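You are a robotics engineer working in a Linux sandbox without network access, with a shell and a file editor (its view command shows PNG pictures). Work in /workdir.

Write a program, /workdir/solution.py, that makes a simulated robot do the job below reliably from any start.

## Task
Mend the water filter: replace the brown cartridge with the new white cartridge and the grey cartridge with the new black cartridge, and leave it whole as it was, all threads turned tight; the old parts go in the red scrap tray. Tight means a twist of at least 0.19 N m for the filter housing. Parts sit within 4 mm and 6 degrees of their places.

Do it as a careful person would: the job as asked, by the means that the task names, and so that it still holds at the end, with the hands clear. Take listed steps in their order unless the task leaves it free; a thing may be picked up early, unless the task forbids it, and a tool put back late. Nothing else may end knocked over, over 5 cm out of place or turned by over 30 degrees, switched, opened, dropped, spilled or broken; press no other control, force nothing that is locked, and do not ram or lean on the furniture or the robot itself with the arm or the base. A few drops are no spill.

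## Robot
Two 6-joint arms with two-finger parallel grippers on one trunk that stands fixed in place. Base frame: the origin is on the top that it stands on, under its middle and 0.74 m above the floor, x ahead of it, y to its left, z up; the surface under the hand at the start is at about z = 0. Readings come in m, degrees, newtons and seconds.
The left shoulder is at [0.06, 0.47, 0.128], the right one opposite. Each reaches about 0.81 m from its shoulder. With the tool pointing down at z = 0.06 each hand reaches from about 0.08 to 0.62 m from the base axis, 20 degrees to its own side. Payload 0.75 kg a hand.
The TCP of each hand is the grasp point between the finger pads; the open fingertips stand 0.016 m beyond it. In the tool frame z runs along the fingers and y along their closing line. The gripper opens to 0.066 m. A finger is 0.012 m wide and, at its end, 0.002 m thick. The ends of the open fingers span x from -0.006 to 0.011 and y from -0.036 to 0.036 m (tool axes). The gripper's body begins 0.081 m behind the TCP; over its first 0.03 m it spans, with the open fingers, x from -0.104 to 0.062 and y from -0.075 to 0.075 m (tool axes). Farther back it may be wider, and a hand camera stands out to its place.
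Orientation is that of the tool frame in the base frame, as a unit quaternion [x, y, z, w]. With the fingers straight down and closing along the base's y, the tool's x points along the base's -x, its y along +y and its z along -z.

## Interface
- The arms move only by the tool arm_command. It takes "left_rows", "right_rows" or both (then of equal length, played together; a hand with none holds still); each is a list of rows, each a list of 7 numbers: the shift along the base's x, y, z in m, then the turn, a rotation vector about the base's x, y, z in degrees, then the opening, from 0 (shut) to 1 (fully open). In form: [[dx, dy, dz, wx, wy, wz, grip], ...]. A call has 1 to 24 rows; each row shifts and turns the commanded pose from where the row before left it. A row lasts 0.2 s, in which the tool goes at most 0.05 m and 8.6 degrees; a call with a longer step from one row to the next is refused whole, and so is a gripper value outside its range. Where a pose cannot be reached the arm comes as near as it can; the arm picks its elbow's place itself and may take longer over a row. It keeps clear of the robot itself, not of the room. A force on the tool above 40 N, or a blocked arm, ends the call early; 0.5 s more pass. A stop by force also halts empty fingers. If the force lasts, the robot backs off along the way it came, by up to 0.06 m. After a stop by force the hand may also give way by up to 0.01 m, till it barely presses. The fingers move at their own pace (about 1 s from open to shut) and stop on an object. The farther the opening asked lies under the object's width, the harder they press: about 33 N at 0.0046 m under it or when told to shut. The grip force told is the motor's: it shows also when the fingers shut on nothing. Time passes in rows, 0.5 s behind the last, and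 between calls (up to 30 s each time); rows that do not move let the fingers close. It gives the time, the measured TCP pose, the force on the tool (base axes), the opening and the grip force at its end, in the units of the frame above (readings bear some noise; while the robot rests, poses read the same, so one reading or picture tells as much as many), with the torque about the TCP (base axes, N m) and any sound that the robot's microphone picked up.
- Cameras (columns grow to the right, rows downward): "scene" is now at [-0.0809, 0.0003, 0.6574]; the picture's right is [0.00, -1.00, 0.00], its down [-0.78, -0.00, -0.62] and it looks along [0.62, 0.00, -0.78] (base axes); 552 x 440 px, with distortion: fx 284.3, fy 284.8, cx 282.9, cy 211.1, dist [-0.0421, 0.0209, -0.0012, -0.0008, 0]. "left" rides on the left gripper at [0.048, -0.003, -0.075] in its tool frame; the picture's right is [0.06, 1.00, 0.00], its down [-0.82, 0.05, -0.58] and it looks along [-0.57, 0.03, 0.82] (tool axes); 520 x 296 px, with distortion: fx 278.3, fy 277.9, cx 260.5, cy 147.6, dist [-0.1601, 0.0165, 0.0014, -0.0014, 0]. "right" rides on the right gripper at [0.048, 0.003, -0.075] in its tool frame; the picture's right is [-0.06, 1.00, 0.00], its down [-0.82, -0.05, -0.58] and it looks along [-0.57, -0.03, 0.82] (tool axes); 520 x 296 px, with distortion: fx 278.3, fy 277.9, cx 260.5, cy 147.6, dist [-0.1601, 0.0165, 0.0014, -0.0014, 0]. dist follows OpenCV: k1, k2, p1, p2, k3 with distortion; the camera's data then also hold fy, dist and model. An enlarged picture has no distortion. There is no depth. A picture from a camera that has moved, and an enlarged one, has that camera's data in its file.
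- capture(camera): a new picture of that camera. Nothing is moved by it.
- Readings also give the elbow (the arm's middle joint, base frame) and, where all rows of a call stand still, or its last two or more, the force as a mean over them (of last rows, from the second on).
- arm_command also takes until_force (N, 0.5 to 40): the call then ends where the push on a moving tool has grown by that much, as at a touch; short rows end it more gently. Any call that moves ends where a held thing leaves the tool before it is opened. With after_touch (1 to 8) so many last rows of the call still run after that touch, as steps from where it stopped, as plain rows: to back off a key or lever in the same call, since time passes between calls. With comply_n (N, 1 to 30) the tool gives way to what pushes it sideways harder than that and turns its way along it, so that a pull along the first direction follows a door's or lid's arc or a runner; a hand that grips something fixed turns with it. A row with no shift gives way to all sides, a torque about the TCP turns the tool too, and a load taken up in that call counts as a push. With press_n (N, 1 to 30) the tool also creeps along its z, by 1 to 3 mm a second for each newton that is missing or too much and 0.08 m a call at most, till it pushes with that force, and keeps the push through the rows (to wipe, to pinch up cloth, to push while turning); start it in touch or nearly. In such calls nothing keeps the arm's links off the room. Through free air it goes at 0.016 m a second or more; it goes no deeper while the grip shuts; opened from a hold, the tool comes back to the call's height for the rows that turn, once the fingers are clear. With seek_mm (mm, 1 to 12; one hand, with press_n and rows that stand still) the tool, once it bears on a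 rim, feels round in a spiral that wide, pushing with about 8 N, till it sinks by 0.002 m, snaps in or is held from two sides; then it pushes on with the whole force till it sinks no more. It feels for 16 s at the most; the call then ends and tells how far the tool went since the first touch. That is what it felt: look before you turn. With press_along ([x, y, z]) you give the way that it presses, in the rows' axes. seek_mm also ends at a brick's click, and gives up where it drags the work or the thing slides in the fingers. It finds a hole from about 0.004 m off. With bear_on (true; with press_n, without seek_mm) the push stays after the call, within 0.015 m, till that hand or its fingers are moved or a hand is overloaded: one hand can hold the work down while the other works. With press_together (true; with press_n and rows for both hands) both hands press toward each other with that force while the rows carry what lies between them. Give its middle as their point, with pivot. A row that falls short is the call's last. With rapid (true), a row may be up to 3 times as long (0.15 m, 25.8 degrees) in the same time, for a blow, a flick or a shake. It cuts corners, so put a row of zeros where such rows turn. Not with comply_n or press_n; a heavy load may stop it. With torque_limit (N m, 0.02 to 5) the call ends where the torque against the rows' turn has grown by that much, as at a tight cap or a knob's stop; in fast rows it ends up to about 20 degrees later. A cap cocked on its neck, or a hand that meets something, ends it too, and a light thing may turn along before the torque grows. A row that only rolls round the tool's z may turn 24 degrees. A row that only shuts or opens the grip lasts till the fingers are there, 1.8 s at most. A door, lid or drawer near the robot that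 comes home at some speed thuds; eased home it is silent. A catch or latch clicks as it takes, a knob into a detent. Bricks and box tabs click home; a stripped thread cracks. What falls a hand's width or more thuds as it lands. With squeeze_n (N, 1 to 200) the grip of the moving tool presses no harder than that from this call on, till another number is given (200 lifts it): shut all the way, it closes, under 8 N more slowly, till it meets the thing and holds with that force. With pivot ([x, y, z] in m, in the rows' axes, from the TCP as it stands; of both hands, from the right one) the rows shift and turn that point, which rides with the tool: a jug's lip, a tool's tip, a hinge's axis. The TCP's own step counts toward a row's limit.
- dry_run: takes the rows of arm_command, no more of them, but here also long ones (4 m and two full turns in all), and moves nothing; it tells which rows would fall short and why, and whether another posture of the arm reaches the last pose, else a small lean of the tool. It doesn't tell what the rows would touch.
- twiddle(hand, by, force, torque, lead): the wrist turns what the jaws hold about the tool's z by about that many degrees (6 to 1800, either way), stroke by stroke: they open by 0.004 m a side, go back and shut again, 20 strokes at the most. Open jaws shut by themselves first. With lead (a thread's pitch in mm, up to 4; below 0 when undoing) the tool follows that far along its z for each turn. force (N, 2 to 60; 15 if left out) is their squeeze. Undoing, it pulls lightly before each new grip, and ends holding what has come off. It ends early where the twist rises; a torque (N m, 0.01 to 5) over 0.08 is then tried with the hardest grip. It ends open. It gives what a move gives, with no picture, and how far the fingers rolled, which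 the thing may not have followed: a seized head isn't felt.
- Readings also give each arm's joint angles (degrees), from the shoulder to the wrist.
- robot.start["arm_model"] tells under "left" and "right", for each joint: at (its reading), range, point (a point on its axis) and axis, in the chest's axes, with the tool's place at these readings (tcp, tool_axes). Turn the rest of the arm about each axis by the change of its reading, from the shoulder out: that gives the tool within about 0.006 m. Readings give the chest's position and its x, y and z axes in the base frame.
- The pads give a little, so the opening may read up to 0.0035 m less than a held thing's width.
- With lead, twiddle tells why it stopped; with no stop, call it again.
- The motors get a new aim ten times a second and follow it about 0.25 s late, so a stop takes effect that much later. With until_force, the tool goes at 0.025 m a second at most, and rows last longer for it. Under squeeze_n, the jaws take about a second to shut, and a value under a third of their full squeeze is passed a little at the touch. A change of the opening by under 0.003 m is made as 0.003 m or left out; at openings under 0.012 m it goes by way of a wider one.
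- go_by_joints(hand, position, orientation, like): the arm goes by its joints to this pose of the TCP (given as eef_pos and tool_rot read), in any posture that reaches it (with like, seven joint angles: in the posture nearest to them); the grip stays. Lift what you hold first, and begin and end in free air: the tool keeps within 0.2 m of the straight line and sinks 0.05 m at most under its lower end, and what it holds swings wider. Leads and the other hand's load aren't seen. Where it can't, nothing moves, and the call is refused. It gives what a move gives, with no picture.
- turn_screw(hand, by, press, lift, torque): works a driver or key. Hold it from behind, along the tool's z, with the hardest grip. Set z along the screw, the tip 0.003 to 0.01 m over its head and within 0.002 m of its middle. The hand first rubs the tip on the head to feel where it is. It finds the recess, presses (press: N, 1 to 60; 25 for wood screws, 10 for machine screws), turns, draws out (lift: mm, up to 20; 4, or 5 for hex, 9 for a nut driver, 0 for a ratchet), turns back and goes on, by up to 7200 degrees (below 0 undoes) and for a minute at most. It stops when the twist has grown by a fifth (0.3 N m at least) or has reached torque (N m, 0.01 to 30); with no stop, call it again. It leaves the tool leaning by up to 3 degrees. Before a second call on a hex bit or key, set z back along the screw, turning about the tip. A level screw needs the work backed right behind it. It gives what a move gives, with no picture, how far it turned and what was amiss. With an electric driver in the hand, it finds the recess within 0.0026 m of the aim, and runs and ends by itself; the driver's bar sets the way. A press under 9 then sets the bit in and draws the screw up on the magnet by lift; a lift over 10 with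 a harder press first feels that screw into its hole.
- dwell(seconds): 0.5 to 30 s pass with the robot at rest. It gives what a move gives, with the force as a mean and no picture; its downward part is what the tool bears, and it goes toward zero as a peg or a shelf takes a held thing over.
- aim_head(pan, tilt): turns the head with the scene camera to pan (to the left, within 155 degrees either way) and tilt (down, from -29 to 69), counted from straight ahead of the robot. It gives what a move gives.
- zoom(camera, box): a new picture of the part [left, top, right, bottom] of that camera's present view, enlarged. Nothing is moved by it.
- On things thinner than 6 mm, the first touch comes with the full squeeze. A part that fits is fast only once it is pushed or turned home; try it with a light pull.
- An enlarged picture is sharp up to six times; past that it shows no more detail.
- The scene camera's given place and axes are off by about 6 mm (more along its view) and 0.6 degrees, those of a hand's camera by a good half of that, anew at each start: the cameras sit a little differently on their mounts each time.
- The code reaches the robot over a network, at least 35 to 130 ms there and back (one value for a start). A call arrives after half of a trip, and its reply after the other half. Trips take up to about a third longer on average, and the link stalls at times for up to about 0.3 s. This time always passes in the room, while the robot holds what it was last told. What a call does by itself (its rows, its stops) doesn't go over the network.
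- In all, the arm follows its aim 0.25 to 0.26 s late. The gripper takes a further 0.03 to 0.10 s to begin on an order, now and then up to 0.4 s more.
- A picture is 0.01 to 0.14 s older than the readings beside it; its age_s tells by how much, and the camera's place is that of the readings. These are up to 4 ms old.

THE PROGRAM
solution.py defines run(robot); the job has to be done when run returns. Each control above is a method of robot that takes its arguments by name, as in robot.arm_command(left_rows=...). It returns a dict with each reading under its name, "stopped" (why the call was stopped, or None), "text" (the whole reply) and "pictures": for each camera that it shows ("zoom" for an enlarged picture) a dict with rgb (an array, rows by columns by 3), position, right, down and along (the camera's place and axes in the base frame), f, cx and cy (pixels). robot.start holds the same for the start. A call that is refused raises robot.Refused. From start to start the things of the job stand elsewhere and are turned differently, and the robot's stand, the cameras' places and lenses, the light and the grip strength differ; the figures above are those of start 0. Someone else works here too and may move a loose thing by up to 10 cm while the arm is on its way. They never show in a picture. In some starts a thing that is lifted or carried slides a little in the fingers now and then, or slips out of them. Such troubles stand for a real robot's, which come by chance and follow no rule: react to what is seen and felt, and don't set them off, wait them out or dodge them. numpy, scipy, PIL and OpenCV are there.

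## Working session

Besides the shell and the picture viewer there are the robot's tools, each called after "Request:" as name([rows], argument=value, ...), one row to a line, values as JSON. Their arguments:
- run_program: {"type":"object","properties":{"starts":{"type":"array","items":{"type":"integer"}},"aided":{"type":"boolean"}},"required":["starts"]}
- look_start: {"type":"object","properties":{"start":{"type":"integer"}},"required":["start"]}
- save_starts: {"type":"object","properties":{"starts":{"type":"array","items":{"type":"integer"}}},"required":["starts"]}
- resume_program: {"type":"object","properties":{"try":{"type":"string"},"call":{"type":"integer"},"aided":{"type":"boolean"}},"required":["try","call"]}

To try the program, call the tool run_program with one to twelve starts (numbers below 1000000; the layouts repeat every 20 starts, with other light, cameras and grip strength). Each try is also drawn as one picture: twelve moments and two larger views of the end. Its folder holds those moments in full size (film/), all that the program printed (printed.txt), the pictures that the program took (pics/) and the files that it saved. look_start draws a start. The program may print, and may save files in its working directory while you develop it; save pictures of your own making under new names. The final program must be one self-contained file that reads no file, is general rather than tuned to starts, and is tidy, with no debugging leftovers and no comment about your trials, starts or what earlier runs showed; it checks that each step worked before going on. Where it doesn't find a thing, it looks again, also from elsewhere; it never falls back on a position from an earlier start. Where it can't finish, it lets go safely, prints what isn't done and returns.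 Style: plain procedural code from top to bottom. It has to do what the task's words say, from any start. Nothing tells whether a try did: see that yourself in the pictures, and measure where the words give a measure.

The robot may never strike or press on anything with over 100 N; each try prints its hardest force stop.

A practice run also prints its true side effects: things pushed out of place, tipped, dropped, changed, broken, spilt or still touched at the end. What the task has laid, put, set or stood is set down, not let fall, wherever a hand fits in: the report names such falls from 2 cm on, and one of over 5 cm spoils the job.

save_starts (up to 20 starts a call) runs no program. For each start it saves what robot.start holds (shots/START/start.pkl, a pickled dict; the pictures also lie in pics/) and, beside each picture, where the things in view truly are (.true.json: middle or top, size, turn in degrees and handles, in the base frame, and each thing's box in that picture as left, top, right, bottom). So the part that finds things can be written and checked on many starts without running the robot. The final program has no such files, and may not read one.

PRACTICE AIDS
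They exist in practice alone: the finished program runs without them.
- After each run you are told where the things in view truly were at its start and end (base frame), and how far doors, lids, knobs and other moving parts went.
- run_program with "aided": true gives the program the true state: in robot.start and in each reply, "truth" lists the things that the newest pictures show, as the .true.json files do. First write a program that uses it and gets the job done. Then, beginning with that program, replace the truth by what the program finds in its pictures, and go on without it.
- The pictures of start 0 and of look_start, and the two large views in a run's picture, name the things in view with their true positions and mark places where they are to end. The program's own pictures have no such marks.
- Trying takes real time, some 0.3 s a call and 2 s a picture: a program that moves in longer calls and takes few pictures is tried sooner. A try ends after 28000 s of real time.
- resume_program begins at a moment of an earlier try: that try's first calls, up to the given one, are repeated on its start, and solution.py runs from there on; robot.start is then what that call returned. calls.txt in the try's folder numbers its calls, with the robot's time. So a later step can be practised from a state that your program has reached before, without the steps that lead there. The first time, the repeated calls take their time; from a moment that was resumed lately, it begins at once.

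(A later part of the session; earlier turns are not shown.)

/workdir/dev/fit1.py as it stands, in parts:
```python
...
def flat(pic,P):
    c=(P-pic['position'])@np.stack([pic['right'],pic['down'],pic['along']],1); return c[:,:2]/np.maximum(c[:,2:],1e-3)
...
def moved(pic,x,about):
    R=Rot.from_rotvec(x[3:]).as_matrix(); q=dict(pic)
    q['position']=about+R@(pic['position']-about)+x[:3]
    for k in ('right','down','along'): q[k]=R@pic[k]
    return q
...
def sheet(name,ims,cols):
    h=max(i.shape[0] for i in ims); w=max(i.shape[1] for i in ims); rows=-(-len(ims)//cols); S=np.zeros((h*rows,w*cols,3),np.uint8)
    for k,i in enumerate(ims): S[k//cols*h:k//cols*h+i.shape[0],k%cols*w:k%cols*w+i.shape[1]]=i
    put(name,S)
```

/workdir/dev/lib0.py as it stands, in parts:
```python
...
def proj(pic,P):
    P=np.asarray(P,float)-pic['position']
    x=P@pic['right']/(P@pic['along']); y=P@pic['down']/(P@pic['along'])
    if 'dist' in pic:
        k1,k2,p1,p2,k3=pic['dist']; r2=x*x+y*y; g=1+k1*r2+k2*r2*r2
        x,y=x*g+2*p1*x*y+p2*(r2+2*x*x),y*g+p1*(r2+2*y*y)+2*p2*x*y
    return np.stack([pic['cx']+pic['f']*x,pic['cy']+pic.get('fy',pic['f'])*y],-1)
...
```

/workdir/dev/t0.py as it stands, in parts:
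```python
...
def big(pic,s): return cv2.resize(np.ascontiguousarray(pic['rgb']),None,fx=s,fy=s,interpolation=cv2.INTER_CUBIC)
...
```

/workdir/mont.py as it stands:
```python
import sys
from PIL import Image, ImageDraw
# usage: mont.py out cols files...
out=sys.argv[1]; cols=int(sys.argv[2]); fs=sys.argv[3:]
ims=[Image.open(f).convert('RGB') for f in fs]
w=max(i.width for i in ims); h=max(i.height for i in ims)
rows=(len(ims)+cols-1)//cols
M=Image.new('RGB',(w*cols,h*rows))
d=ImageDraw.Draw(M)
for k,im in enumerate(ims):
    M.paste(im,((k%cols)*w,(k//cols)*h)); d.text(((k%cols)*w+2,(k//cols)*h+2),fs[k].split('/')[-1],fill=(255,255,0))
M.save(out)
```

```bash
cd /workdir
python3 - <<'EOF'
import pickle,numpy as np
np.set_printoptions(precision=4,suppress=True,linewidth=200)
for s in (0,1,7):
    st=pickle.load(open(f'shots/{s}/start.pkl','rb'))
    if s==0: print(st.keys())
    m=st['arm_model']['left']
    print(s,st['chest position'],st['chest axes'],st['head pan, tilt'])
    if s<2:
        for i in range(7): print('  ',m['at'][i],m['range'][i],m['point'][i],m['axis'][i])
        print('  ',m['tcp'])
for s in range(20):
    st=pickle.load(open(f'shots/{s}/start.pkl','rb')); p=st['pictures']['scene']
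    print(s,st['chest position'],st['head pan, tilt'],np.array(p['position']),round(p['f']),st['left_eef_pos'],st['right_eef_pos'],round(st['pictures']['left']['f']))
EOF
cat lay.py; python3 lay.py
```

```text
dict_keys(['stopped', 'text', 'clock', 'left_eef_pos', 'left_tool_rot', 'left_wrist_force', 'left_ft_torque', 'left_opening', 'left_finger_force', 'left_joint angles', 'left_elbow', 'right_eef_pos', 'right_tool_rot', 'right_wrist_force', 'right_ft_torque', 'right_opening', 'right_finger_force', 'right_joint angles', 'right_elbow', 'chest position', 'chest axes', 'head pan, tilt', 'pictures', 'arm_model'])
0 [-0.0001, -0.0002, 0.1278] [[1.0, 0.0, 0.0], [0.0, 1.0, 0.0], [0.0, 0.0, 1.0]] [0.2, 51.6]
   36.86 [-175.0, 175.0] [0.06, 0.47, -0.048] [0.0, 0.0, -1.0]
   -6.49 [-104.0, 70.0] [0.06, 0.47, 0.0] [0.5999, 0.8001, 0.0]
   0.0 [0.0, 0.0] [0.06, 0.47, 0.0] [0.0, 0.0, 0.0]
   77.99 [2.0, 178.0] [0.0802, 0.4548, 0.3048] [0.5999, 0.8001, 0.0]
   -0.01 [-175.0, 175.0] [0.232, 0.3411, 0.3683] [-0.7587, 0.5689, -0.3173]
   109.04 [-105.0, 126.0] [0.3078, 0.2842, 0.4] [0.5998, 0.8001, 0.0002]
   36.77 [-175.0, 175.0] [0.3071, 0.2848, 0.2953] [0.0073, -0.0058, 1.0]
   [0.3064, 0.2853, 0.2003]
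1 [-0.0, -0.0001, 0.1281] [[1.0, -0.0002, 0.0], [0.0002, 1.0, 0.0], [0.0, 0.0, 1.0]] [-15.4, 55.2]
   -0.13 [-175.0, 175.0] [0.06, 0.47, -0.048] [0.0, 0.0, -1.0]
   -19.18 [-104.0, 70.0] [0.06, 0.47, 0.0] [-0.0022, 1.0, 0.0]
   0.0 [0.0, 0.0] [0.06, 0.47, 0.0] [0.0, 0.0, 0.0]
   90.82 [2.0, 178.0] [0.0177, 0.4699, 0.3029] [-0.0022, 1.0, 0.0]
   0.04 [-175.0, 175.0] [0.2075, 0.4703, 0.366] [-0.9491, -0.0021, -0.315]
   108.92 [-105.0, 126.0] [0.3024, 0.4705, 0.3975] [-0.002, 1.0, -0.0007]
   -0.2 [-175.0, 175.0] [0.3014, 0.4705, 0.2927] [0.0096, 0.0007, 1.0]
   [0.3006, 0.4704, 0.1977]
7 [-0.0001, 0.0001, 0.1279] [[1.0, -0.0002, 0.0], [0.0002, 1.0, 0.0], [0.0, 0.0, 1.0]] [-2.8, 59.6]
0 [-0.0001, -0.0002, 0.1278] [0.2, 51.6] [-0.0809  0.0003  0.6574] 284 [0.3063, 0.2852, 0.3285] [0.3004, -0.4702, 0.3262] 278
1 [-0.0, -0.0001, 0.1281] [-15.4, 55.2] [-0.0875 -0.0199  0.6525] 227 [0.3008, 0.4703, 0.3256] [0.2741, -0.2253, 0.3282] 278
2 [-0.0, -0.0, 0.1281] [-17.5, 56.5] [-0.0897 -0.0222  0.6509] 302 [0.3006, 0.4698, 0.3258] [0.299, -0.2923, 0.3288] 278
3 [-0.0002, 0.0001, 0.1281] [-6.1, 53.8] [-0.0836 -0.0082  0.6544] 236 [0.3068, 0.1771, 0.3279] [0.3001, -0.4696, 0.3264] 278
4 [-0.0, -0.0, 0.1278] [-11.0, 57.8] [-0.0891 -0.0137  0.6492] 233 [0.3005, 0.4699, 0.3257] [0.3161, -0.2745, 0.3285] 278
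5 [0.0, 0.0001, 0.1279] [1.1, 47.8] [-0.0772  0.0016  0.6627] 239 [0.2677, 0.1139, 0.3279] [0.2558, -0.1368, 0.3275] 278
6 [-0.0, -0.0001, 0.1279] [2.8, 60.6] [-0.0912  0.0033  0.6458] 239 [0.2568, 0.1355, 0.3275] [0.3003, -0.47, 0.3268] 278
7 [-0.0001, 0.0001, 0.1279] [-2.8, 59.6] [-0.09   -0.0035  0.647 ] 260 [0.3074, 0.1769, 0.3279] [0.2771, -0.0854, 0.3269] 278
8 [-0.0, -0.0001, 0.1279] [1.3, 54.1] [-0.0835  0.0017  0.654 ] 224 [0.3003, 0.4703, 0.3259] [0.2707, -0.1045, 0.3269] 278
9 [0.0, 0.0, 0.128] [-7.6, 52.8] [-0.0829 -0.0102  0.6557] 298 [0.2683, 0.1113, 0.3275] [0.2686, -0.1093, 0.3278] 278
10 [0.0001, 0.0, 0.128] [3.4, 60.1] [-0.0907  0.0041  0.6463] 246 [0.3062, 0.2861, 0.3281] [0.3006, -0.47, 0.3261] 278
11 [-0.0001, -0.0, 0.1278] [-5.8, 65.1] [-0.0973 -0.0064  0.6406] 223 [0.258, 0.1338, 0.3278] [0.2745, -0.0943, 0.3262] 278
12 [0.0001, -0.0002, 0.128] [-5.9, 51.0] [-0.0807 -0.0082  0.6582] 223 [0.3008, 0.1883, 0.328] [0.2779, -0.0849, 0.3272] 278
13 [0.0002, -0.0001, 0.1278] [-6.4, 54.6] [-0.0846 -0.0085  0.6534] 219 [0.3007, 0.4696, 0.3271] [0.3097, -0.282, 0.3289] 278
14 [0.0, 0.0001, 0.1282] [-11.9, 59.3] [-0.0911 -0.0145  0.6473] 272 [0.2753, 0.0921, 0.3267] [0.2708, -0.1045, 0.3268] 278
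15 [-0.0, -0.0001, 0.1281] [-0.7, 54.6] [-0.0841 -0.0009  0.6534] 248 [0.3101, 0.1725, 0.3281] [0.2639, -0.1204, 0.3271] 278
16 [-0.0, -0.0, 0.1281] [5.6, 49.5] [-0.0791  0.0079  0.6604] 238 [0.2966, 0.1944, 0.328] [0.2759, -0.0909, 0.3269] 278
17 [0.0, 0.0, 0.1279] [-20.7, 60.4] [-0.0953 -0.0244  0.6461] 250 [0.3005, 0.4703, 0.3288] [0.2705, -0.2294, 0.3284] 278
18 [-0.0001, 0.0, 0.128] [-30.9, 50.8] [-0.0915 -0.0411  0.6585] 219 [0.2799, 0.0772, 0.3262] [0.2677, -0.2319, 0.3288] 278
19 [0.0001, -0.0001, 0.1279] [-7.2, 58.4] [-0.089  -0.009   0.6485] 276 [0.2761, 0.0897, 0.3271] [0.2704, -0.1065, 0.3274] 278
import json,pickle,numpy as np
from PIL import Image
for s in range(20):
    th={}
    for c in ['scene','left','right']:
        for t in json.load(open(f'shots/{s}/pics/000_{c}.true.json'))['things']:
            th[(t['name'],tuple(t.get('centre',t.get('top'))))]=t
    d=pickle.load(open(f'shots/{s}/start.pkl','rb'))
    print('==',s,d['left_eef_pos'],d['right_eef_pos'],d['head pan, tilt'],d['chest position'], d['pictures']['scene']['position'], d['pictures']['scene']['rgb'].shape, d['pictures']['scene']['f'])
    for k,t in th.items():
        if 'centre' in t: print('   ',t['name'],t['centre'],t['size'],t['yaw'])
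ims=[Image.fromarray(pickle.load(open(f'shots/{s}/start.pkl','rb'))['pictures']['scene']['rgb']) for s in range(20)]
for k in range(0,20,6):
    M=Image.new('RGB',(552*3,440*2))
    for i,im in enumerate(ims[k:k+6]): M.paste(im,((i%3)*552,(i//3)*440))
    M.save(f'pics/m{k}.png')
== 0 [0.3063, 0.2852, 0.3285] [0.3004, -0.4702, 0.3262] [0.2, 51.6] [-0.0001, -0.0002, 0.1278] [-8.090e-02  3.000e-04  6.574e-01] (440, 552, 3) 284.3
    white cartridge [0.144, 0.128, 0.06] [0.046, 0.044, 0.12] 6.0
    black cartridge [0.356, 0.31, 0.06] [0.046, 0.044, 0.12] 30.0
    filter housing [0.33, 0.16, 0.115] [0.079, 0.079, 0.134] -90.0
    filter housing [0.33, 0.02, 0.115] [0.079, 0.079, 0.134] -90.0
    white filter cover [0.33, 0.09, 0.176] [0.238, 0.098, 0.072] -90.0
    brown cartridge [0.33, 0.16, 0.096] [0.046, 0.044, 0.12] -90.0
    grey cartridge [0.33, 0.02, 0.096] [0.046, 0.044, 0.12] -90.0
    leaflet [0.569, 0.396, 0.133] [0.42, 0.193, 0.265] -100.0
    red scrap tray [0.27, -0.22, 0.02] [0.2, 0.17, 0.04] -90.0
== 1 [0.3008, 0.4703, 0.3256] [0.2741, -0.2253, 0.3282] [-15.4, 55.2] [-0.0, -0.0001, 0.1281] [-0.0875 -0.0199  0.6525] (440, 552, 3) 227.2
    white cartridge [0.392, 0.1, 0.06] [0.046, 0.044, 0.12] 75.0
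    black cartridge [0.238, 0.075, 0.06] [0.046, 0.044, 0.12] 151.0
    filter housing [0.38, -0.04, 0.115] [0.079, 0.079, 0.134] -90.0
    filter housing [0.38, -0.18, 0.115] [0.079, 0.079, 0.134] -90.0
    white filter cover [0.38, -0.11, 0.176] [0.238, 0.098, 0.072] -90.0
    brown cartridge [0.38, -0.04, 0.096] [0.046, 0.044, 0.12] -90.0
    grey cartridge [0.38, -0.18, 0.096] [0.046, 0.044, 0.12] -90.0
    red scrap tray [0.32, -0.42, 0.02] [0.2, 0.17, 0.04] -90.0
== 2 [0.3006, 0.4698, 0.3258] [0.299, -0.2923, 0.3288] [-17.5, 56.5] [-0.0, -0.0, 0.1281] [-0.0897 -0.0222  0.6509] (440, 552, 3) 302.5
    white cartridge [0.114, 0.023, 0.06] [0.046, 0.044, 0.12] 35.0
    black cartridge [0.216, -0.071, 0.06] [0.046, 0.044, 0.12] 1.0
    filter housing [0.33, -0.04, 0.115] [0.079, 0.079, 0.134] -90.0
    filter housing [0.33, -0.18, 0.115] [0.079, 0.079, 0.134] -90.0
    white filter cover [0.33, -0.11, 0.176] [0.238, 0.098, 0.072] -90.0
    brown cartridge [0.33, -0.04, 0.096] [0.046, 0.044, 0.12] -90.0
    grey cartridge [0.33, -0.18, 0.096] [0.046, 0.044, 0.12] -90.0
    red scrap tray [0.27, -0.42, 0.02] [0.2, 0.17, 0.04] -90.0
    leaflet [0.539, 0.241, 0.133] [0.42, 0.193, 0.265] -89.0
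== 3 [0.3068, 0.1771, 0.3279] [0.3001, -0.4696, 0.3264] [-6.1, 53.8] [-0.0002, 0.0001, 0.1281] [-0.0836 -0.0082  0.6544] (440, 552, 3) 235.8
    white cartridge [0.266, 0.282, 0.06] [0.046, 0.044, 0.12] 170.0
    black cartridge [0.388, 0.268, 0.06] [0.046, 0.044, 0.12] 130.0
    filter housing [0.33, 0.11, 0.115] [0.079, 0.079, 0.134] -90.0
    filter housing [0.33, -0.03, 0.115] [0.079, 0.079, 0.134] -90.0
    white filter cover [0.33, 0.04, 0.176] [0.238, 0.098, 0.072] -90.0
    brown cartridge [0.33, 0.11, 0.096] [0.046, 0.044, 0.12] -90.0
    grey cartridge [0.33, -0.03, 0.096] [0.046, 0.044, 0.12] -90.0
    red scrap tray [0.27, -0.27, 0.02] [0.2, 0.17, 0.04] -90.0
    leaflet [0.607, 0.309, 0.133] [0.42, 0.193, 0.265] -77.0
== 4 [0.3005, 0.4699, 0.3257] [0.3161, -0.2745, 0.3285] [-11.0, 57.8] [-0.0, -0.0, 0.1278] [-0.0891 -0.0137  0.6492] (440, 552, 3) 232.6
    white cartridge [0.22, -0.055, 0.06] [0.046, 0.044, 0.12] 158.0
    black cartridge [0.23, 0.124, 0.06] [0.046, 0.044, 0.12] 170.0
    filter housing [0.33, -0.04, 0.115] [0.079, 0.079, 0.134] -90.0
    filter housing [0.33, -0.18, 0.115] [0.079, 0.079, 0.134] -90.0
    white filter cover [0.33, -0.11, 0.176] [0.238, 0.098, 0.072] -90.0
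    brown cartridge [0.33, -0.04, 0.096] [0.046, 0.044, 0.12] -90.0
    grey cartridge [0.33, -0.18, 0.096] [0.046, 0.044, 0.12] -90.0
    red scrap tray [0.27, -0.42, 0.02] [0.2, 0.17, 0.04] -90.0
== 5 [0.2677, 0.1139, 0.3279] [0.2558, -0.1368, 0.3275] [1.1, 47.8] [0.0, 0.0001, 0.1279] [-0.0772  0.0016  0.6627] (440, 552, 3) 238.8
    white cartridge [0.422, 0.033, 0.06] [0.046, 0.044, 0.12] -120.0
    black cartridge [0.281, 0.277, 0.06] [0.046, 0.044, 0.12] -124.0
    filter housing [0.33, 0.06, 0.115] [0.079, 0.079, 0.134] -90.0
    filter housing [0.33, -0.08, 0.115] [0.079, 0.079, 0.134] -90.0
    white filter cover [0.33, -0.01, 0.176] [0.238, 0.098, 0.072] -90.0
    brown cartridge [0.33, 0.06, 0.096] [0.046, 0.044, 0.12] -90.0
    grey cartridge [0.33, -0.08, 0.096] [0.046, 0.044, 0.12] -90.0
    red scrap tray [0.27, -0.32, 0.02] [0.2, 0.17, 0.04] -90.0
== 6 [0.2568, 0.1355, 0.3275] [0.3003, -0.47, 0.3268] [2.8, 60.6] [-0.0, -0.0001, 0.1279] [-0.0912  0.0033  0.6458] (440, 552, 3) 239.2
    white cartridge [0.195, 0.315, 0.06] [0.046, 0.044, 0.12] 78.0
    black cartridge [0.075, 0.184, 0.06] [0.046, 0.044, 0.12] 107.0
    filter housing [0.33, 0.11, 0.115] [0.079, 0.079, 0.134] -90.0
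    filter housing [0.33, -0.03, 0.115] [0.079, 0.079, 0.134] -90.0
    white filter cover [0.33, 0.04, 0.176] [0.238, 0.098, 0.072] -90.0
    brown cartridge [0.33, 0.11, 0.096] [0.046, 0.044, 0.12] -90.0
    grey cartridge [0.33, -0.03, 0.096] [0.046, 0.044, 0.12] -90.0
    red scrap tray [0.27, -0.27, 0.02] [0.2, 0.17, 0.04] -90.0
    leaflet [0.542, 0.298, 0.133] [0.42, 0.193, 0.265] -95.0
== 7 [0.3074, 0.1769, 0.3279] [0.2771, -0.0854, 0.3269] [-2.8, 59.6] [-0.0001, 0.0001, 0.1279] [-0.09   -0.0035  0.647 ] (440, 552, 3) 260.2
    white cartridge [0.104, 0.087, 0.06] [0.046, 0.044, 0.12] 147.0
    black cartridge [0.252, 0.039, 0.06] [0.046, 0.044, 0.12] -102.0
    filter housing [0.33, 0.16, 0.115] [0.079, 0.079, 0.134] -90.0
    filter housing [0.33, 0.02, 0.115] [0.079, 0.079, 0.134] -90.0
    white filter cover [0.33, 0.09, 0.176] [0.238, 0.098, 0.072] -90.0
    brown cartridge [0.33, 0.16, 0.096] [0.046, 0.044, 0.12] -90.0
    grey cartridge [0.33, 0.02, 0.096] [0.046, 0.044, 0.12] -90.0
    red scrap tray [0.27, -0.22, 0.02] [0.2, 0.17, 0.04] -90.0
    leaflet [0.59, 0.353, 0.133] [0.42, 0.193, 0.265] -86.0
== 8 [0.3003, 0.4703, 0.3259] [0.2707, -0.1045, 0.3269] [1.3, 54.1] [-0.0, -0.0001, 0.1279] [-0.0835  0.0017  0.654 ] (440, 552, 3) 223.9
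    white cartridge [0.271, 0.007, 0.06] [0.046, 0.044, 0.12] 177.0
    black cartridge [0.339, 0.21, 0.06] [0.046, 0.044, 0.12] 14.0
    filter housing [0.38, 0.06, 0.115] [0.079, 0.079, 0.134] -90.0
    filter housing [0.38, -0.08, 0.115] [0.079, 0.079, 0.134] -90.0
    white filter cover [0.38, -0.01, 0.176] [0.238, 0.098, 0.072] -90.0
    brown cartridge [0.38, 0.06, 0.096] [0.046, 0.044, 0.12] -90.0
    grey cartridge [0.38, -0.08, 0.096] [0.046, 0.044, 0.12] -90.0
    red scrap tray [0.32, -0.32, 0.02] [0.2, 0.17, 0.04] -90.0
== 9 [0.2683, 0.1113, 0.3275] [0.2686, -0.1093, 0.3278] [-7.6, 52.8] [0.0, 0.0, 0.128] [-0.0829 -0.0102  0.6557] (440, 552, 3) 298.4
    white cartridge [0.268, 0.078, 0.06] [0.046, 0.044, 0.12] -145.0
    black cartridge [0.311, 0.225, 0.06] [0.046, 0.044, 0.12] -136.0
    filter housing [0.38, 0.06, 0.115] [0.079, 0.079, 0.134] -90.0
    filter housing [0.38, -0.08, 0.115] [0.079, 0.079, 0.134] -90.0
    white filter cover [0.38, -0.01, 0.176] [0.238, 0.098, 0.072] -90.0
    brown cartridge [0.38, 0.06, 0.096] [0.046, 0.044, 0.12] -90.0
    grey cartridge [0.38, -0.08, 0.096] [0.046, 0.044, 0.12] -90.0
    red scrap tray [0.32, -0.32, 0.02] [0.2, 0.17, 0.04] -90.0
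== 10 [0.3062, 0.2861, 0.3281] [0.3006, -0.47, 0.3261] [3.4, 60.1] [0.0001, 0.0, 0.128] [-0.0907  0.0041  0.6463] (440, 552, 3) 246.2
    white cartridge [0.089, 0.288, 0.06] [0.046, 0.044, 0.12] 92.0
    black cartridge [0.346, 0.395, 0.06] [0.046, 0.044, 0.12] -114.0
    filter housing [0.33, 0.16, 0.115] [0.079, 0.079, 0.134] -90.0
    filter housing [0.33, 0.02, 0.115] [0.079, 0.079, 0.134] -90.0
    white filter cover [0.33, 0.09, 0.176] [0.238, 0.098, 0.072] -90.0
    brown cartridge [0.33, 0.16, 0.096] [0.046, 0.044, 0.12] -90.0
    grey cartridge [0.33, 0.02, 0.096] [0.046, 0.044, 0.12] -90.0
    red scrap tray [0.27, -0.22, 0.02] [0.2, 0.17, 0.04] -90.0
    leaflet [0.613, 0.448, 0.133] [0.42, 0.193, 0.265] -87.0
== 11 [0.258, 0.1338, 0.3278] [0.2745, -0.0943, 0.3262] [-5.8, 65.1] [-0.0001, -0.0, 0.1278] [-0.0973 -0.0064  0.6406] (440, 552, 3) 222.9
    white cartridge [0.278, 0.286, 0.06] [0.046, 0.044, 0.12] -167.0
    black cartridge [0.181, 0.05, 0.06] [0.046, 0.044, 0.12] 163.0
    filter housing [0.33, 0.11, 0.115] [0.079, 0.079, 0.134] -90.0
    filter housing [0.33, -0.03, 0.115] [0.079, 0.079, 0.134] -90.0
    white filter cover [0.33, 0.04, 0.176] [0.238, 0.098, 0.072] -90.0
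    brown cartridge [0.33, 0.11, 0.096] [0.046, 0.044, 0.12] -90.0
    grey cartridge [0.33, -0.03, 0.096] [0.046, 0.044, 0.12] -90.0
    red scrap tray [0.27, -0.27, 0.02] [0.2, 0.17, 0.04] -90.0
== 12 [0.3008, 0.1883, 0.328] [0.2779, -0.0849, 0.3272] [-5.9, 51.0] [0.0001, -0.0002, 0.128] [-0.0807 -0.0082  0.6582] (440, 552, 3) 223.4
    white cartridge [0.387, 0.315, 0.06] [0.046, 0.044, 0.12] -67.0
    black cartridge [0.203, 0.133, 0.06] [0.046, 0.044, 0.12] 126.0
    filter housing [0.38, 0.11, 0.115] [0.079, 0.079, 0.134] -90.0
    filter housing [0.38, -0.03, 0.115] [0.079, 0.079, 0.134] -90.0
    white filter cover [0.38, 0.04, 0.176] [0.238, 0.098, 0.072] -90.0
    brown cartridge [0.38, 0.11, 0.096] [0.046, 0.044, 0.12] -90.0
    grey cartridge [0.38, -0.03, 0.096] [0.046, 0.044, 0.12] -90.0
    red scrap tray [0.32, -0.27, 0.02] [0.2, 0.17, 0.04] -90.0
    leaflet [0.596, 0.281, 0.133] [0.42, 0.193, 0.265] -100.0
== 13 [0.3007, 0.4696, 0.3271] [0.3097, -0.282, 0.3289] [-6.4, 54.6] [0.0002, -0.0001, 0.1278] [-0.0846 -0.0085  0.6534] (440, 552, 3) 219.0
    white cartridge [0.405, 0.195, 0.06] [0.046, 0.044, 0.12] -79.0
    black cartridge [0.48, 0.046, 0.06] [0.046, 0.044, 0.12] 14.0
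    filter housing [0.33, -0.04, 0.115] [0.079, 0.079, 0.134] -90.0
    filter housing [0.33, -0.18, 0.115] [0.079, 0.079, 0.134] -90.0
    white filter cover [0.33, -0.11, 0.176] [0.238, 0.098, 0.072] -90.0
    brown cartridge [0.33, -0.04, 0.096] [0.046, 0.044, 0.12] -90.0
    grey cartridge [0.33, -0.18, 0.096] [0.046, 0.044, 0.12] -90.0
    red scrap tray [0.27, -0.42, 0.02] [0.2, 0.17, 0.04] -90.0
== 14 [0.2753, 0.0921, 0.3267] [0.2708, -0.1045, 0.3268] [-11.9, 59.3] [0.0, 0.0001, 0.1282] [-0.0911 -0.0145  0.6473] (440, 552, 3) 272.4
    white cartridge [0.118, 0.106, 0.06] [0.046, 0.044, 0.12] 173.0
    black cartridge [0.232, 0.189, 0.06] [0.046, 0.044, 0.12] -108.0
    filter housing [0.33, 0.06, 0.115] [0.079, 0.079, 0.134] -90.0
    filter housing [0.33, -0.08, 0.115] [0.079, 0.079, 0.134] -90.0
    white filter cover [0.33, -0.01, 0.176] [0.238, 0.098, 0.072] -90.0
    brown cartridge [0.33, 0.06, 0.096] [0.046, 0.044, 0.12] -90.0
    grey cartridge [0.33, -0.08, 0.096] [0.046, 0.044, 0.12] -90.0
    red scrap tray [0.27, -0.32, 0.02] [0.2, 0.17, 0.04] -90.0
== 15 [0.3101, 0.1725, 0.3281] [0.2639, -0.1204, 0.3271] [-0.7, 54.6] [-0.0, -0.0001, 0.1281] [-0.0841 -0.0009  0.6534] (440, 552, 3) 248.3
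    white cartridge [0.178, 0.096, 0.06] [0.046, 0.044, 0.12] -138.0
    black cartridge [0.287, 0.343, 0.06] [0.046, 0.044, 0.12] -1.0
    filter housing [0.38, 0.06, 0.115] [0.079, 0.079, 0.134] -90.0
    filter housing [0.38, -0.08, 0.115] [0.079, 0.079, 0.134] -90.0
    white filter cover [0.38, -0.01, 0.176] [0.238, 0.098, 0.072] -90.0
    brown cartridge [0.38, 0.06, 0.096] [0.046, 0.044, 0.12] -90.0
    grey cartridge [0.38, -0.08, 0.096] [0.046, 0.044, 0.12] -90.0
    red scrap tray [0.32, -0.32, 0.02] [0.2, 0.17, 0.04] -90.0
    leaflet [0.642, 0.248, 0.133] [0.42, 0.193, 0.265] -103.0
== 16 [0.2966, 0.1944, 0.328] [0.2759, -0.0909, 0.3269] [5.6, 49.5] [-0.0, -0.0, 0.1281] [-0.0791  0.0079  0.6604] (440, 552, 3) 238.0
    white cartridge [0.317, 0.326, 0.06] [0.046, 0.044, 0.12] -136.0
    black cartridge [0.431, 0.203, 0.06] [0.046, 0.044, 0.12] -24.0
    filter housing [0.33, 0.11, 0.115] [0.079, 0.079, 0.134] -90.0
    filter housing [0.33, -0.03, 0.115] [0.079, 0.079, 0.134] -90.0
    white filter cover [0.33, 0.04, 0.176] [0.238, 0.098, 0.072] -90.0
    brown cartridge [0.33, 0.11, 0.096] [0.046, 0.044, 0.12] -90.0
    grey cartridge [0.33, -0.03, 0.096] [0.046, 0.044, 0.12] -90.0
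    red scrap tray [0.27, -0.27, 0.02] [0.2, 0.17, 0.04] -90.0
== 17 [0.3005, 0.4703, 0.3288] [0.2705, -0.2294, 0.3284] [-20.7, 60.4] [0.0, 0.0, 0.1279] [-0.0953 -0.0244  0.6461] (440, 552, 3) 249.5
    white cartridge [0.128, 0.043, 0.06] [0.046, 0.044, 0.12] 37.0
    black cartridge [0.423, 0.144, 0.06] [0.046, 0.044, 0.12] 30.0
    filter housing [0.38, -0.04, 0.115] [0.079, 0.079, 0.134] -90.0
    filter housing [0.38, -0.18, 0.115] [0.079, 0.079, 0.134] -90.0
    white filter cover [0.38, -0.11, 0.176] [0.238, 0.098, 0.072] -90.0
    brown cartridge [0.38, -0.04, 0.096] [0.046, 0.044, 0.12] -90.0
    grey cartridge [0.38, -0.18, 0.096] [0.046, 0.044, 0.12] -90.0
    red scrap tray [0.32, -0.42, 0.02] [0.2, 0.17, 0.04] -90.0
== 18 [0.2799, 0.0772, 0.3262] [0.2677, -0.2319, 0.3288] [-30.9, 50.8] [-0.0001, 0.0, 0.128] [-0.0915 -0.0411  0.6585] (440, 552, 3) 219.0
    white cartridge [0.168, 0.107, 0.06] [0.046, 0.044, 0.12] 0.0
    black cartridge [0.222, -0.009, 0.06] [0.046, 0.044, 0.12] 119.0
    filter housing [0.38, 0.01, 0.115] [0.079, 0.079, 0.134] -90.0
    filter housing [0.38, -0.13, 0.115] [0.079, 0.079, 0.134] -90.0
    white filter cover [0.38, -0.06, 0.176] [0.238, 0.098, 0.072] -90.0
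    brown cartridge [0.38, 0.01, 0.096] [0.046, 0.044, 0.12] -90.0
    grey cartridge [0.38, -0.13, 0.096] [0.046, 0.044, 0.12] -90.0
    red scrap tray [0.32, -0.37, 0.02] [0.2, 0.17, 0.04] -90.0
    leaflet [0.604, 0.232, 0.133] [0.42, 0.193, 0.265] -86.0
== 19 [0.2761, 0.0897, 0.3271] [0.2704, -0.1065, 0.3274] [-7.2, 58.4] [0.0001, -0.0001, 0.1279] [-0.089  -0.009   0.6485] (440, 552, 3) 275.9
    white cartridge [0.142, 0.119, 0.06] [0.046, 0.044, 0.12] -34.0
    black cartridge [0.314, 0.225, 0.06] [0.046, 0.044, 0.12] 103.0
    filter housing [0.33, 0.06, 0.115] [0.079, 0.079, 0.134] -90.0
    filter housing [0.33, -0.08, 0.115] [0.079, 0.079, 0.134] -90.0
    white filter cover [0.33, -0.01, 0.176] [0.238, 0.098, 0.072] -90.0
    brown cartridge [0.33, 0.06, 0.096] [0.046, 0.044, 0.12] -90.0
    grey cartridge [0.33, -0.08, 0.096] [0.046, 0.044, 0.12] -90.0
    red scrap tray [0.27, -0.32, 0.02] [0.2, 0.17, 0.04] -90.0
    leaflet [0.568, 0.214, 0.133] [0.42, 0.193, 0.265] -77.0
```

```bash
cd /workdir && python3 mont.py pics/z.png 3 runs/012_start0/pics/{034_scene,035_zoom,023_scene,006_zoom,011_left,018_left}.png runs/012_start0/film/03_29s.png runs/012_start0/film/07_78s.png
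```

```text
(no output)
```

View /workdir/pics/z.png

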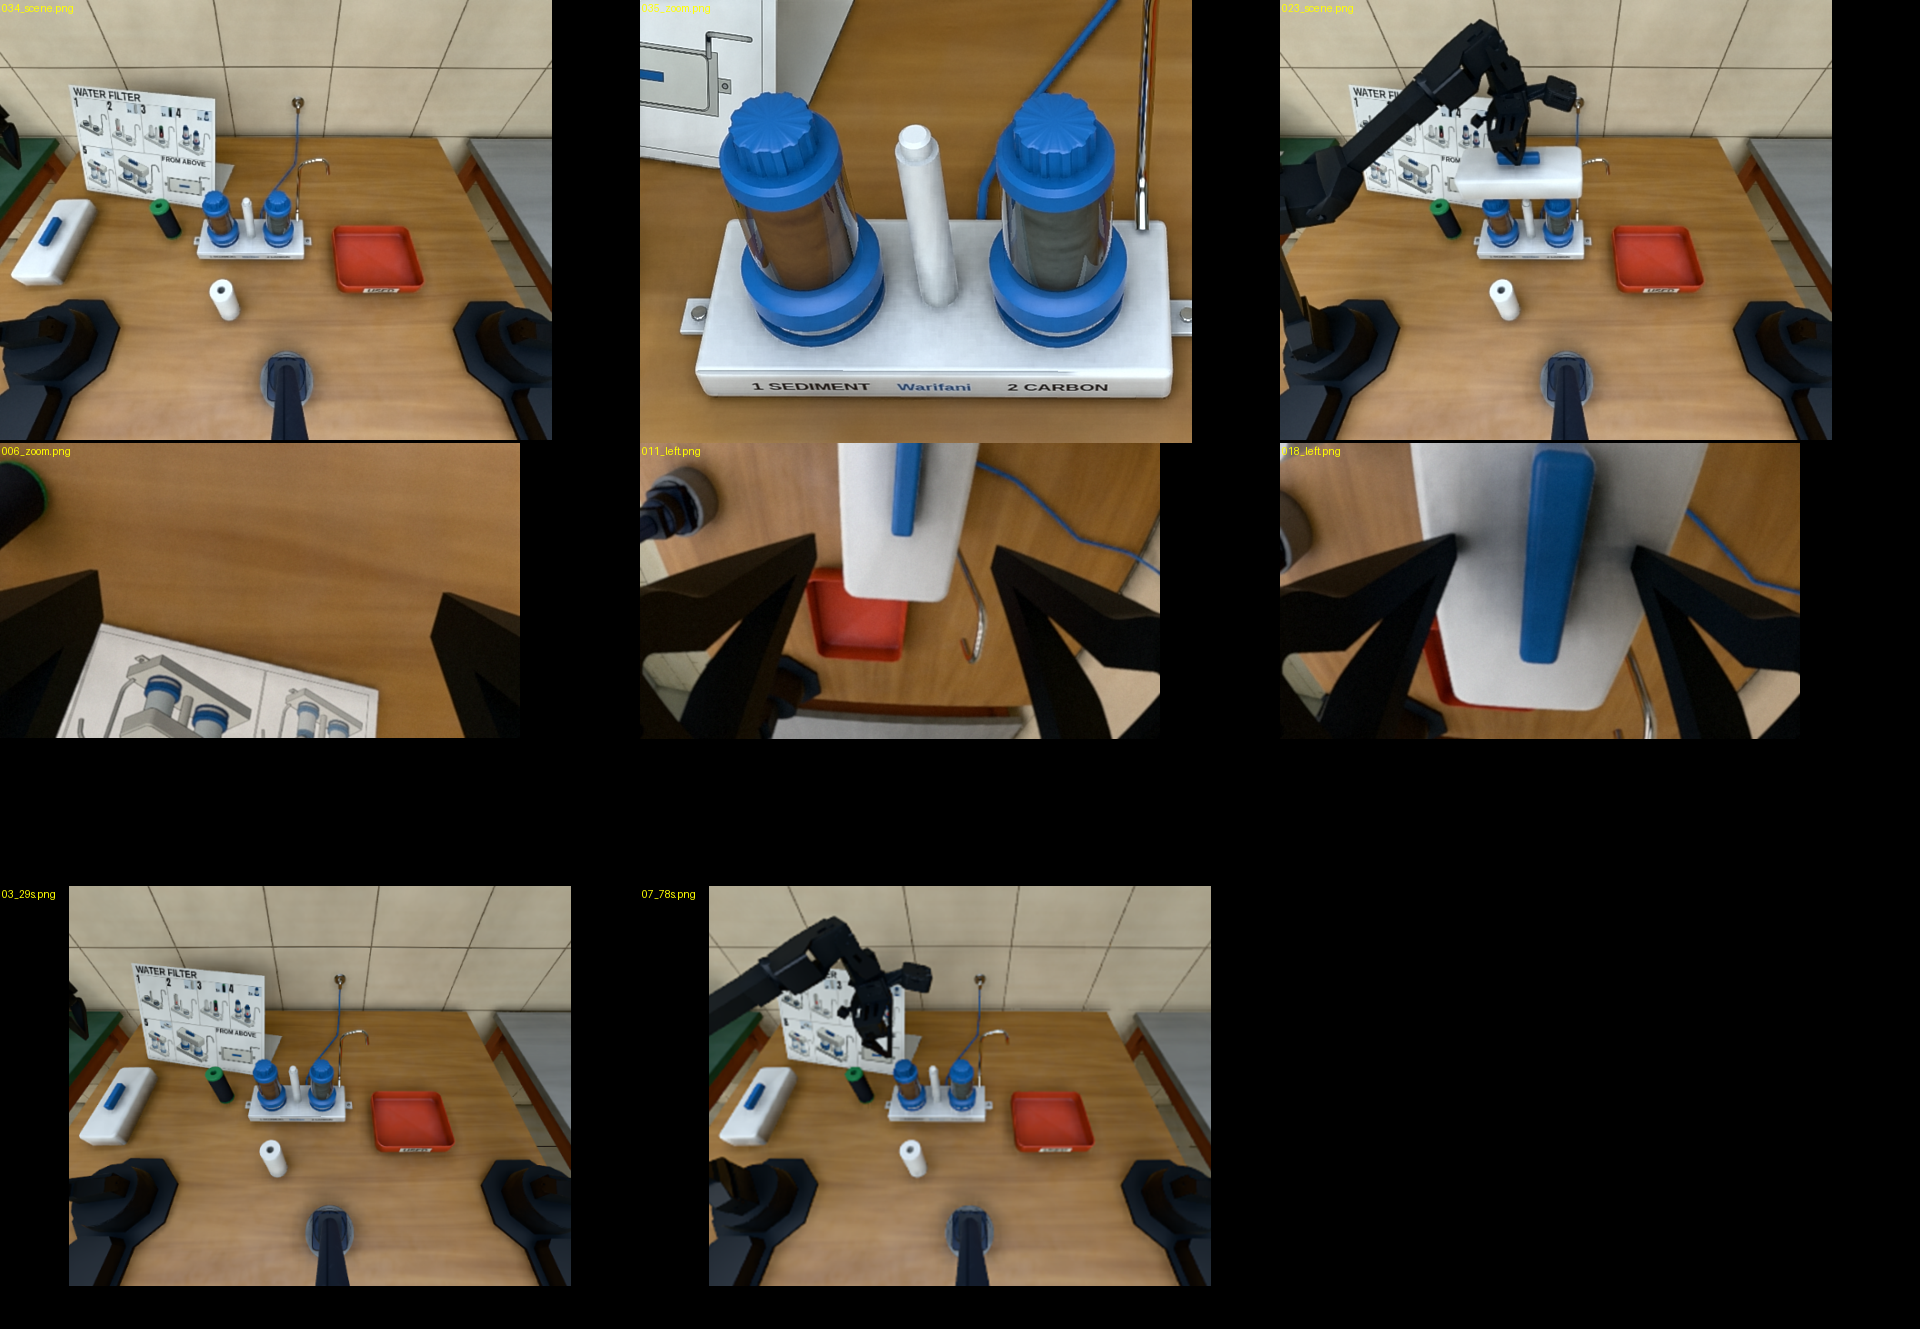

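```bash
cd /workdir && cat > /tmp/g.py <<'EOF'
import sys; sys.path.insert(0,'/workdir/dev')
from fit1 import *
views=pickle.load(open('/tmp/views2.pkl','rb'))
V=[v for v in views if v['s']==0]
tr=pickle.load(open('runs/012_start0/log.pkl','rb'))[-1][4]
F=np.array([.33,.09,0])
def line(im,q,A,B,col,s):
    P=np.linspace(A,B,40); c=flat(q,P); P=P[(np.linalg.norm(c,axis=1)<1.25)&((P-q['position'])@q['along']>.02)]
    if len(P)>1: cv2.polylines(im,[(((proj(q,P)+.5)*s-.5)*8).astype(np.int32)],False,col,1,cv2.LINE_AA,3)
def poly(im,q,L,col,s):
    for A,B in zip(L[:-1],L[1:]): line(im,q,np.array(A),np.array(B),col,s)
fa=F+np.array([[.046,-.116,.03],[.07,-.116,.07],[.075,-.116,.19],[.075,-.135,.215],[.075,-.17,.215],[.075,-.185,.185]])
Rz=Rot.from_euler('z',-100+90,degrees=True).as_matrix(); c=np.array([.569,.396,0])
lf=c+np.array([[-.0965,.21,0],[-.0965,-.21,0],[.03,-.21,.265],[.03,.21,.265],[-.0965,.21,0]])@Rz.T
base=F+np.array([[x*.054,y*.13,.03] for x,y in((1,1),(1,-1),(-1,-1),(-1,1),(1,1))])
ims=[]
def ov(q,s):
    im=big(q,s); poly(im,q,fa,(255,0,0),s); poly(im,q,lf,(255,0,255),s); poly(im,q,base,(0,255,0),s); return im
for v in V:
    if v['tag']=='filter': sc=v
log=pickle.load(open('runs/012_start0/log.pkl','rb'))
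full=[l for l in log if l[1]=='scene'][-1][2]
ims.append(ov(moved(full,sc['x'],sc['about']),1.5)[:444,:780])
cal=[v for v in V if v['tag']=='cal']
for i in (1,4,9,17,19,21,24,27): ims.append(ov(moved(cal[i]['pic'],cal[i]['x'],cal[i]['about']),1.5))
sheet('z',ims,3)
EOF
python3 /tmp/g.py
```

```text
(no output)
```

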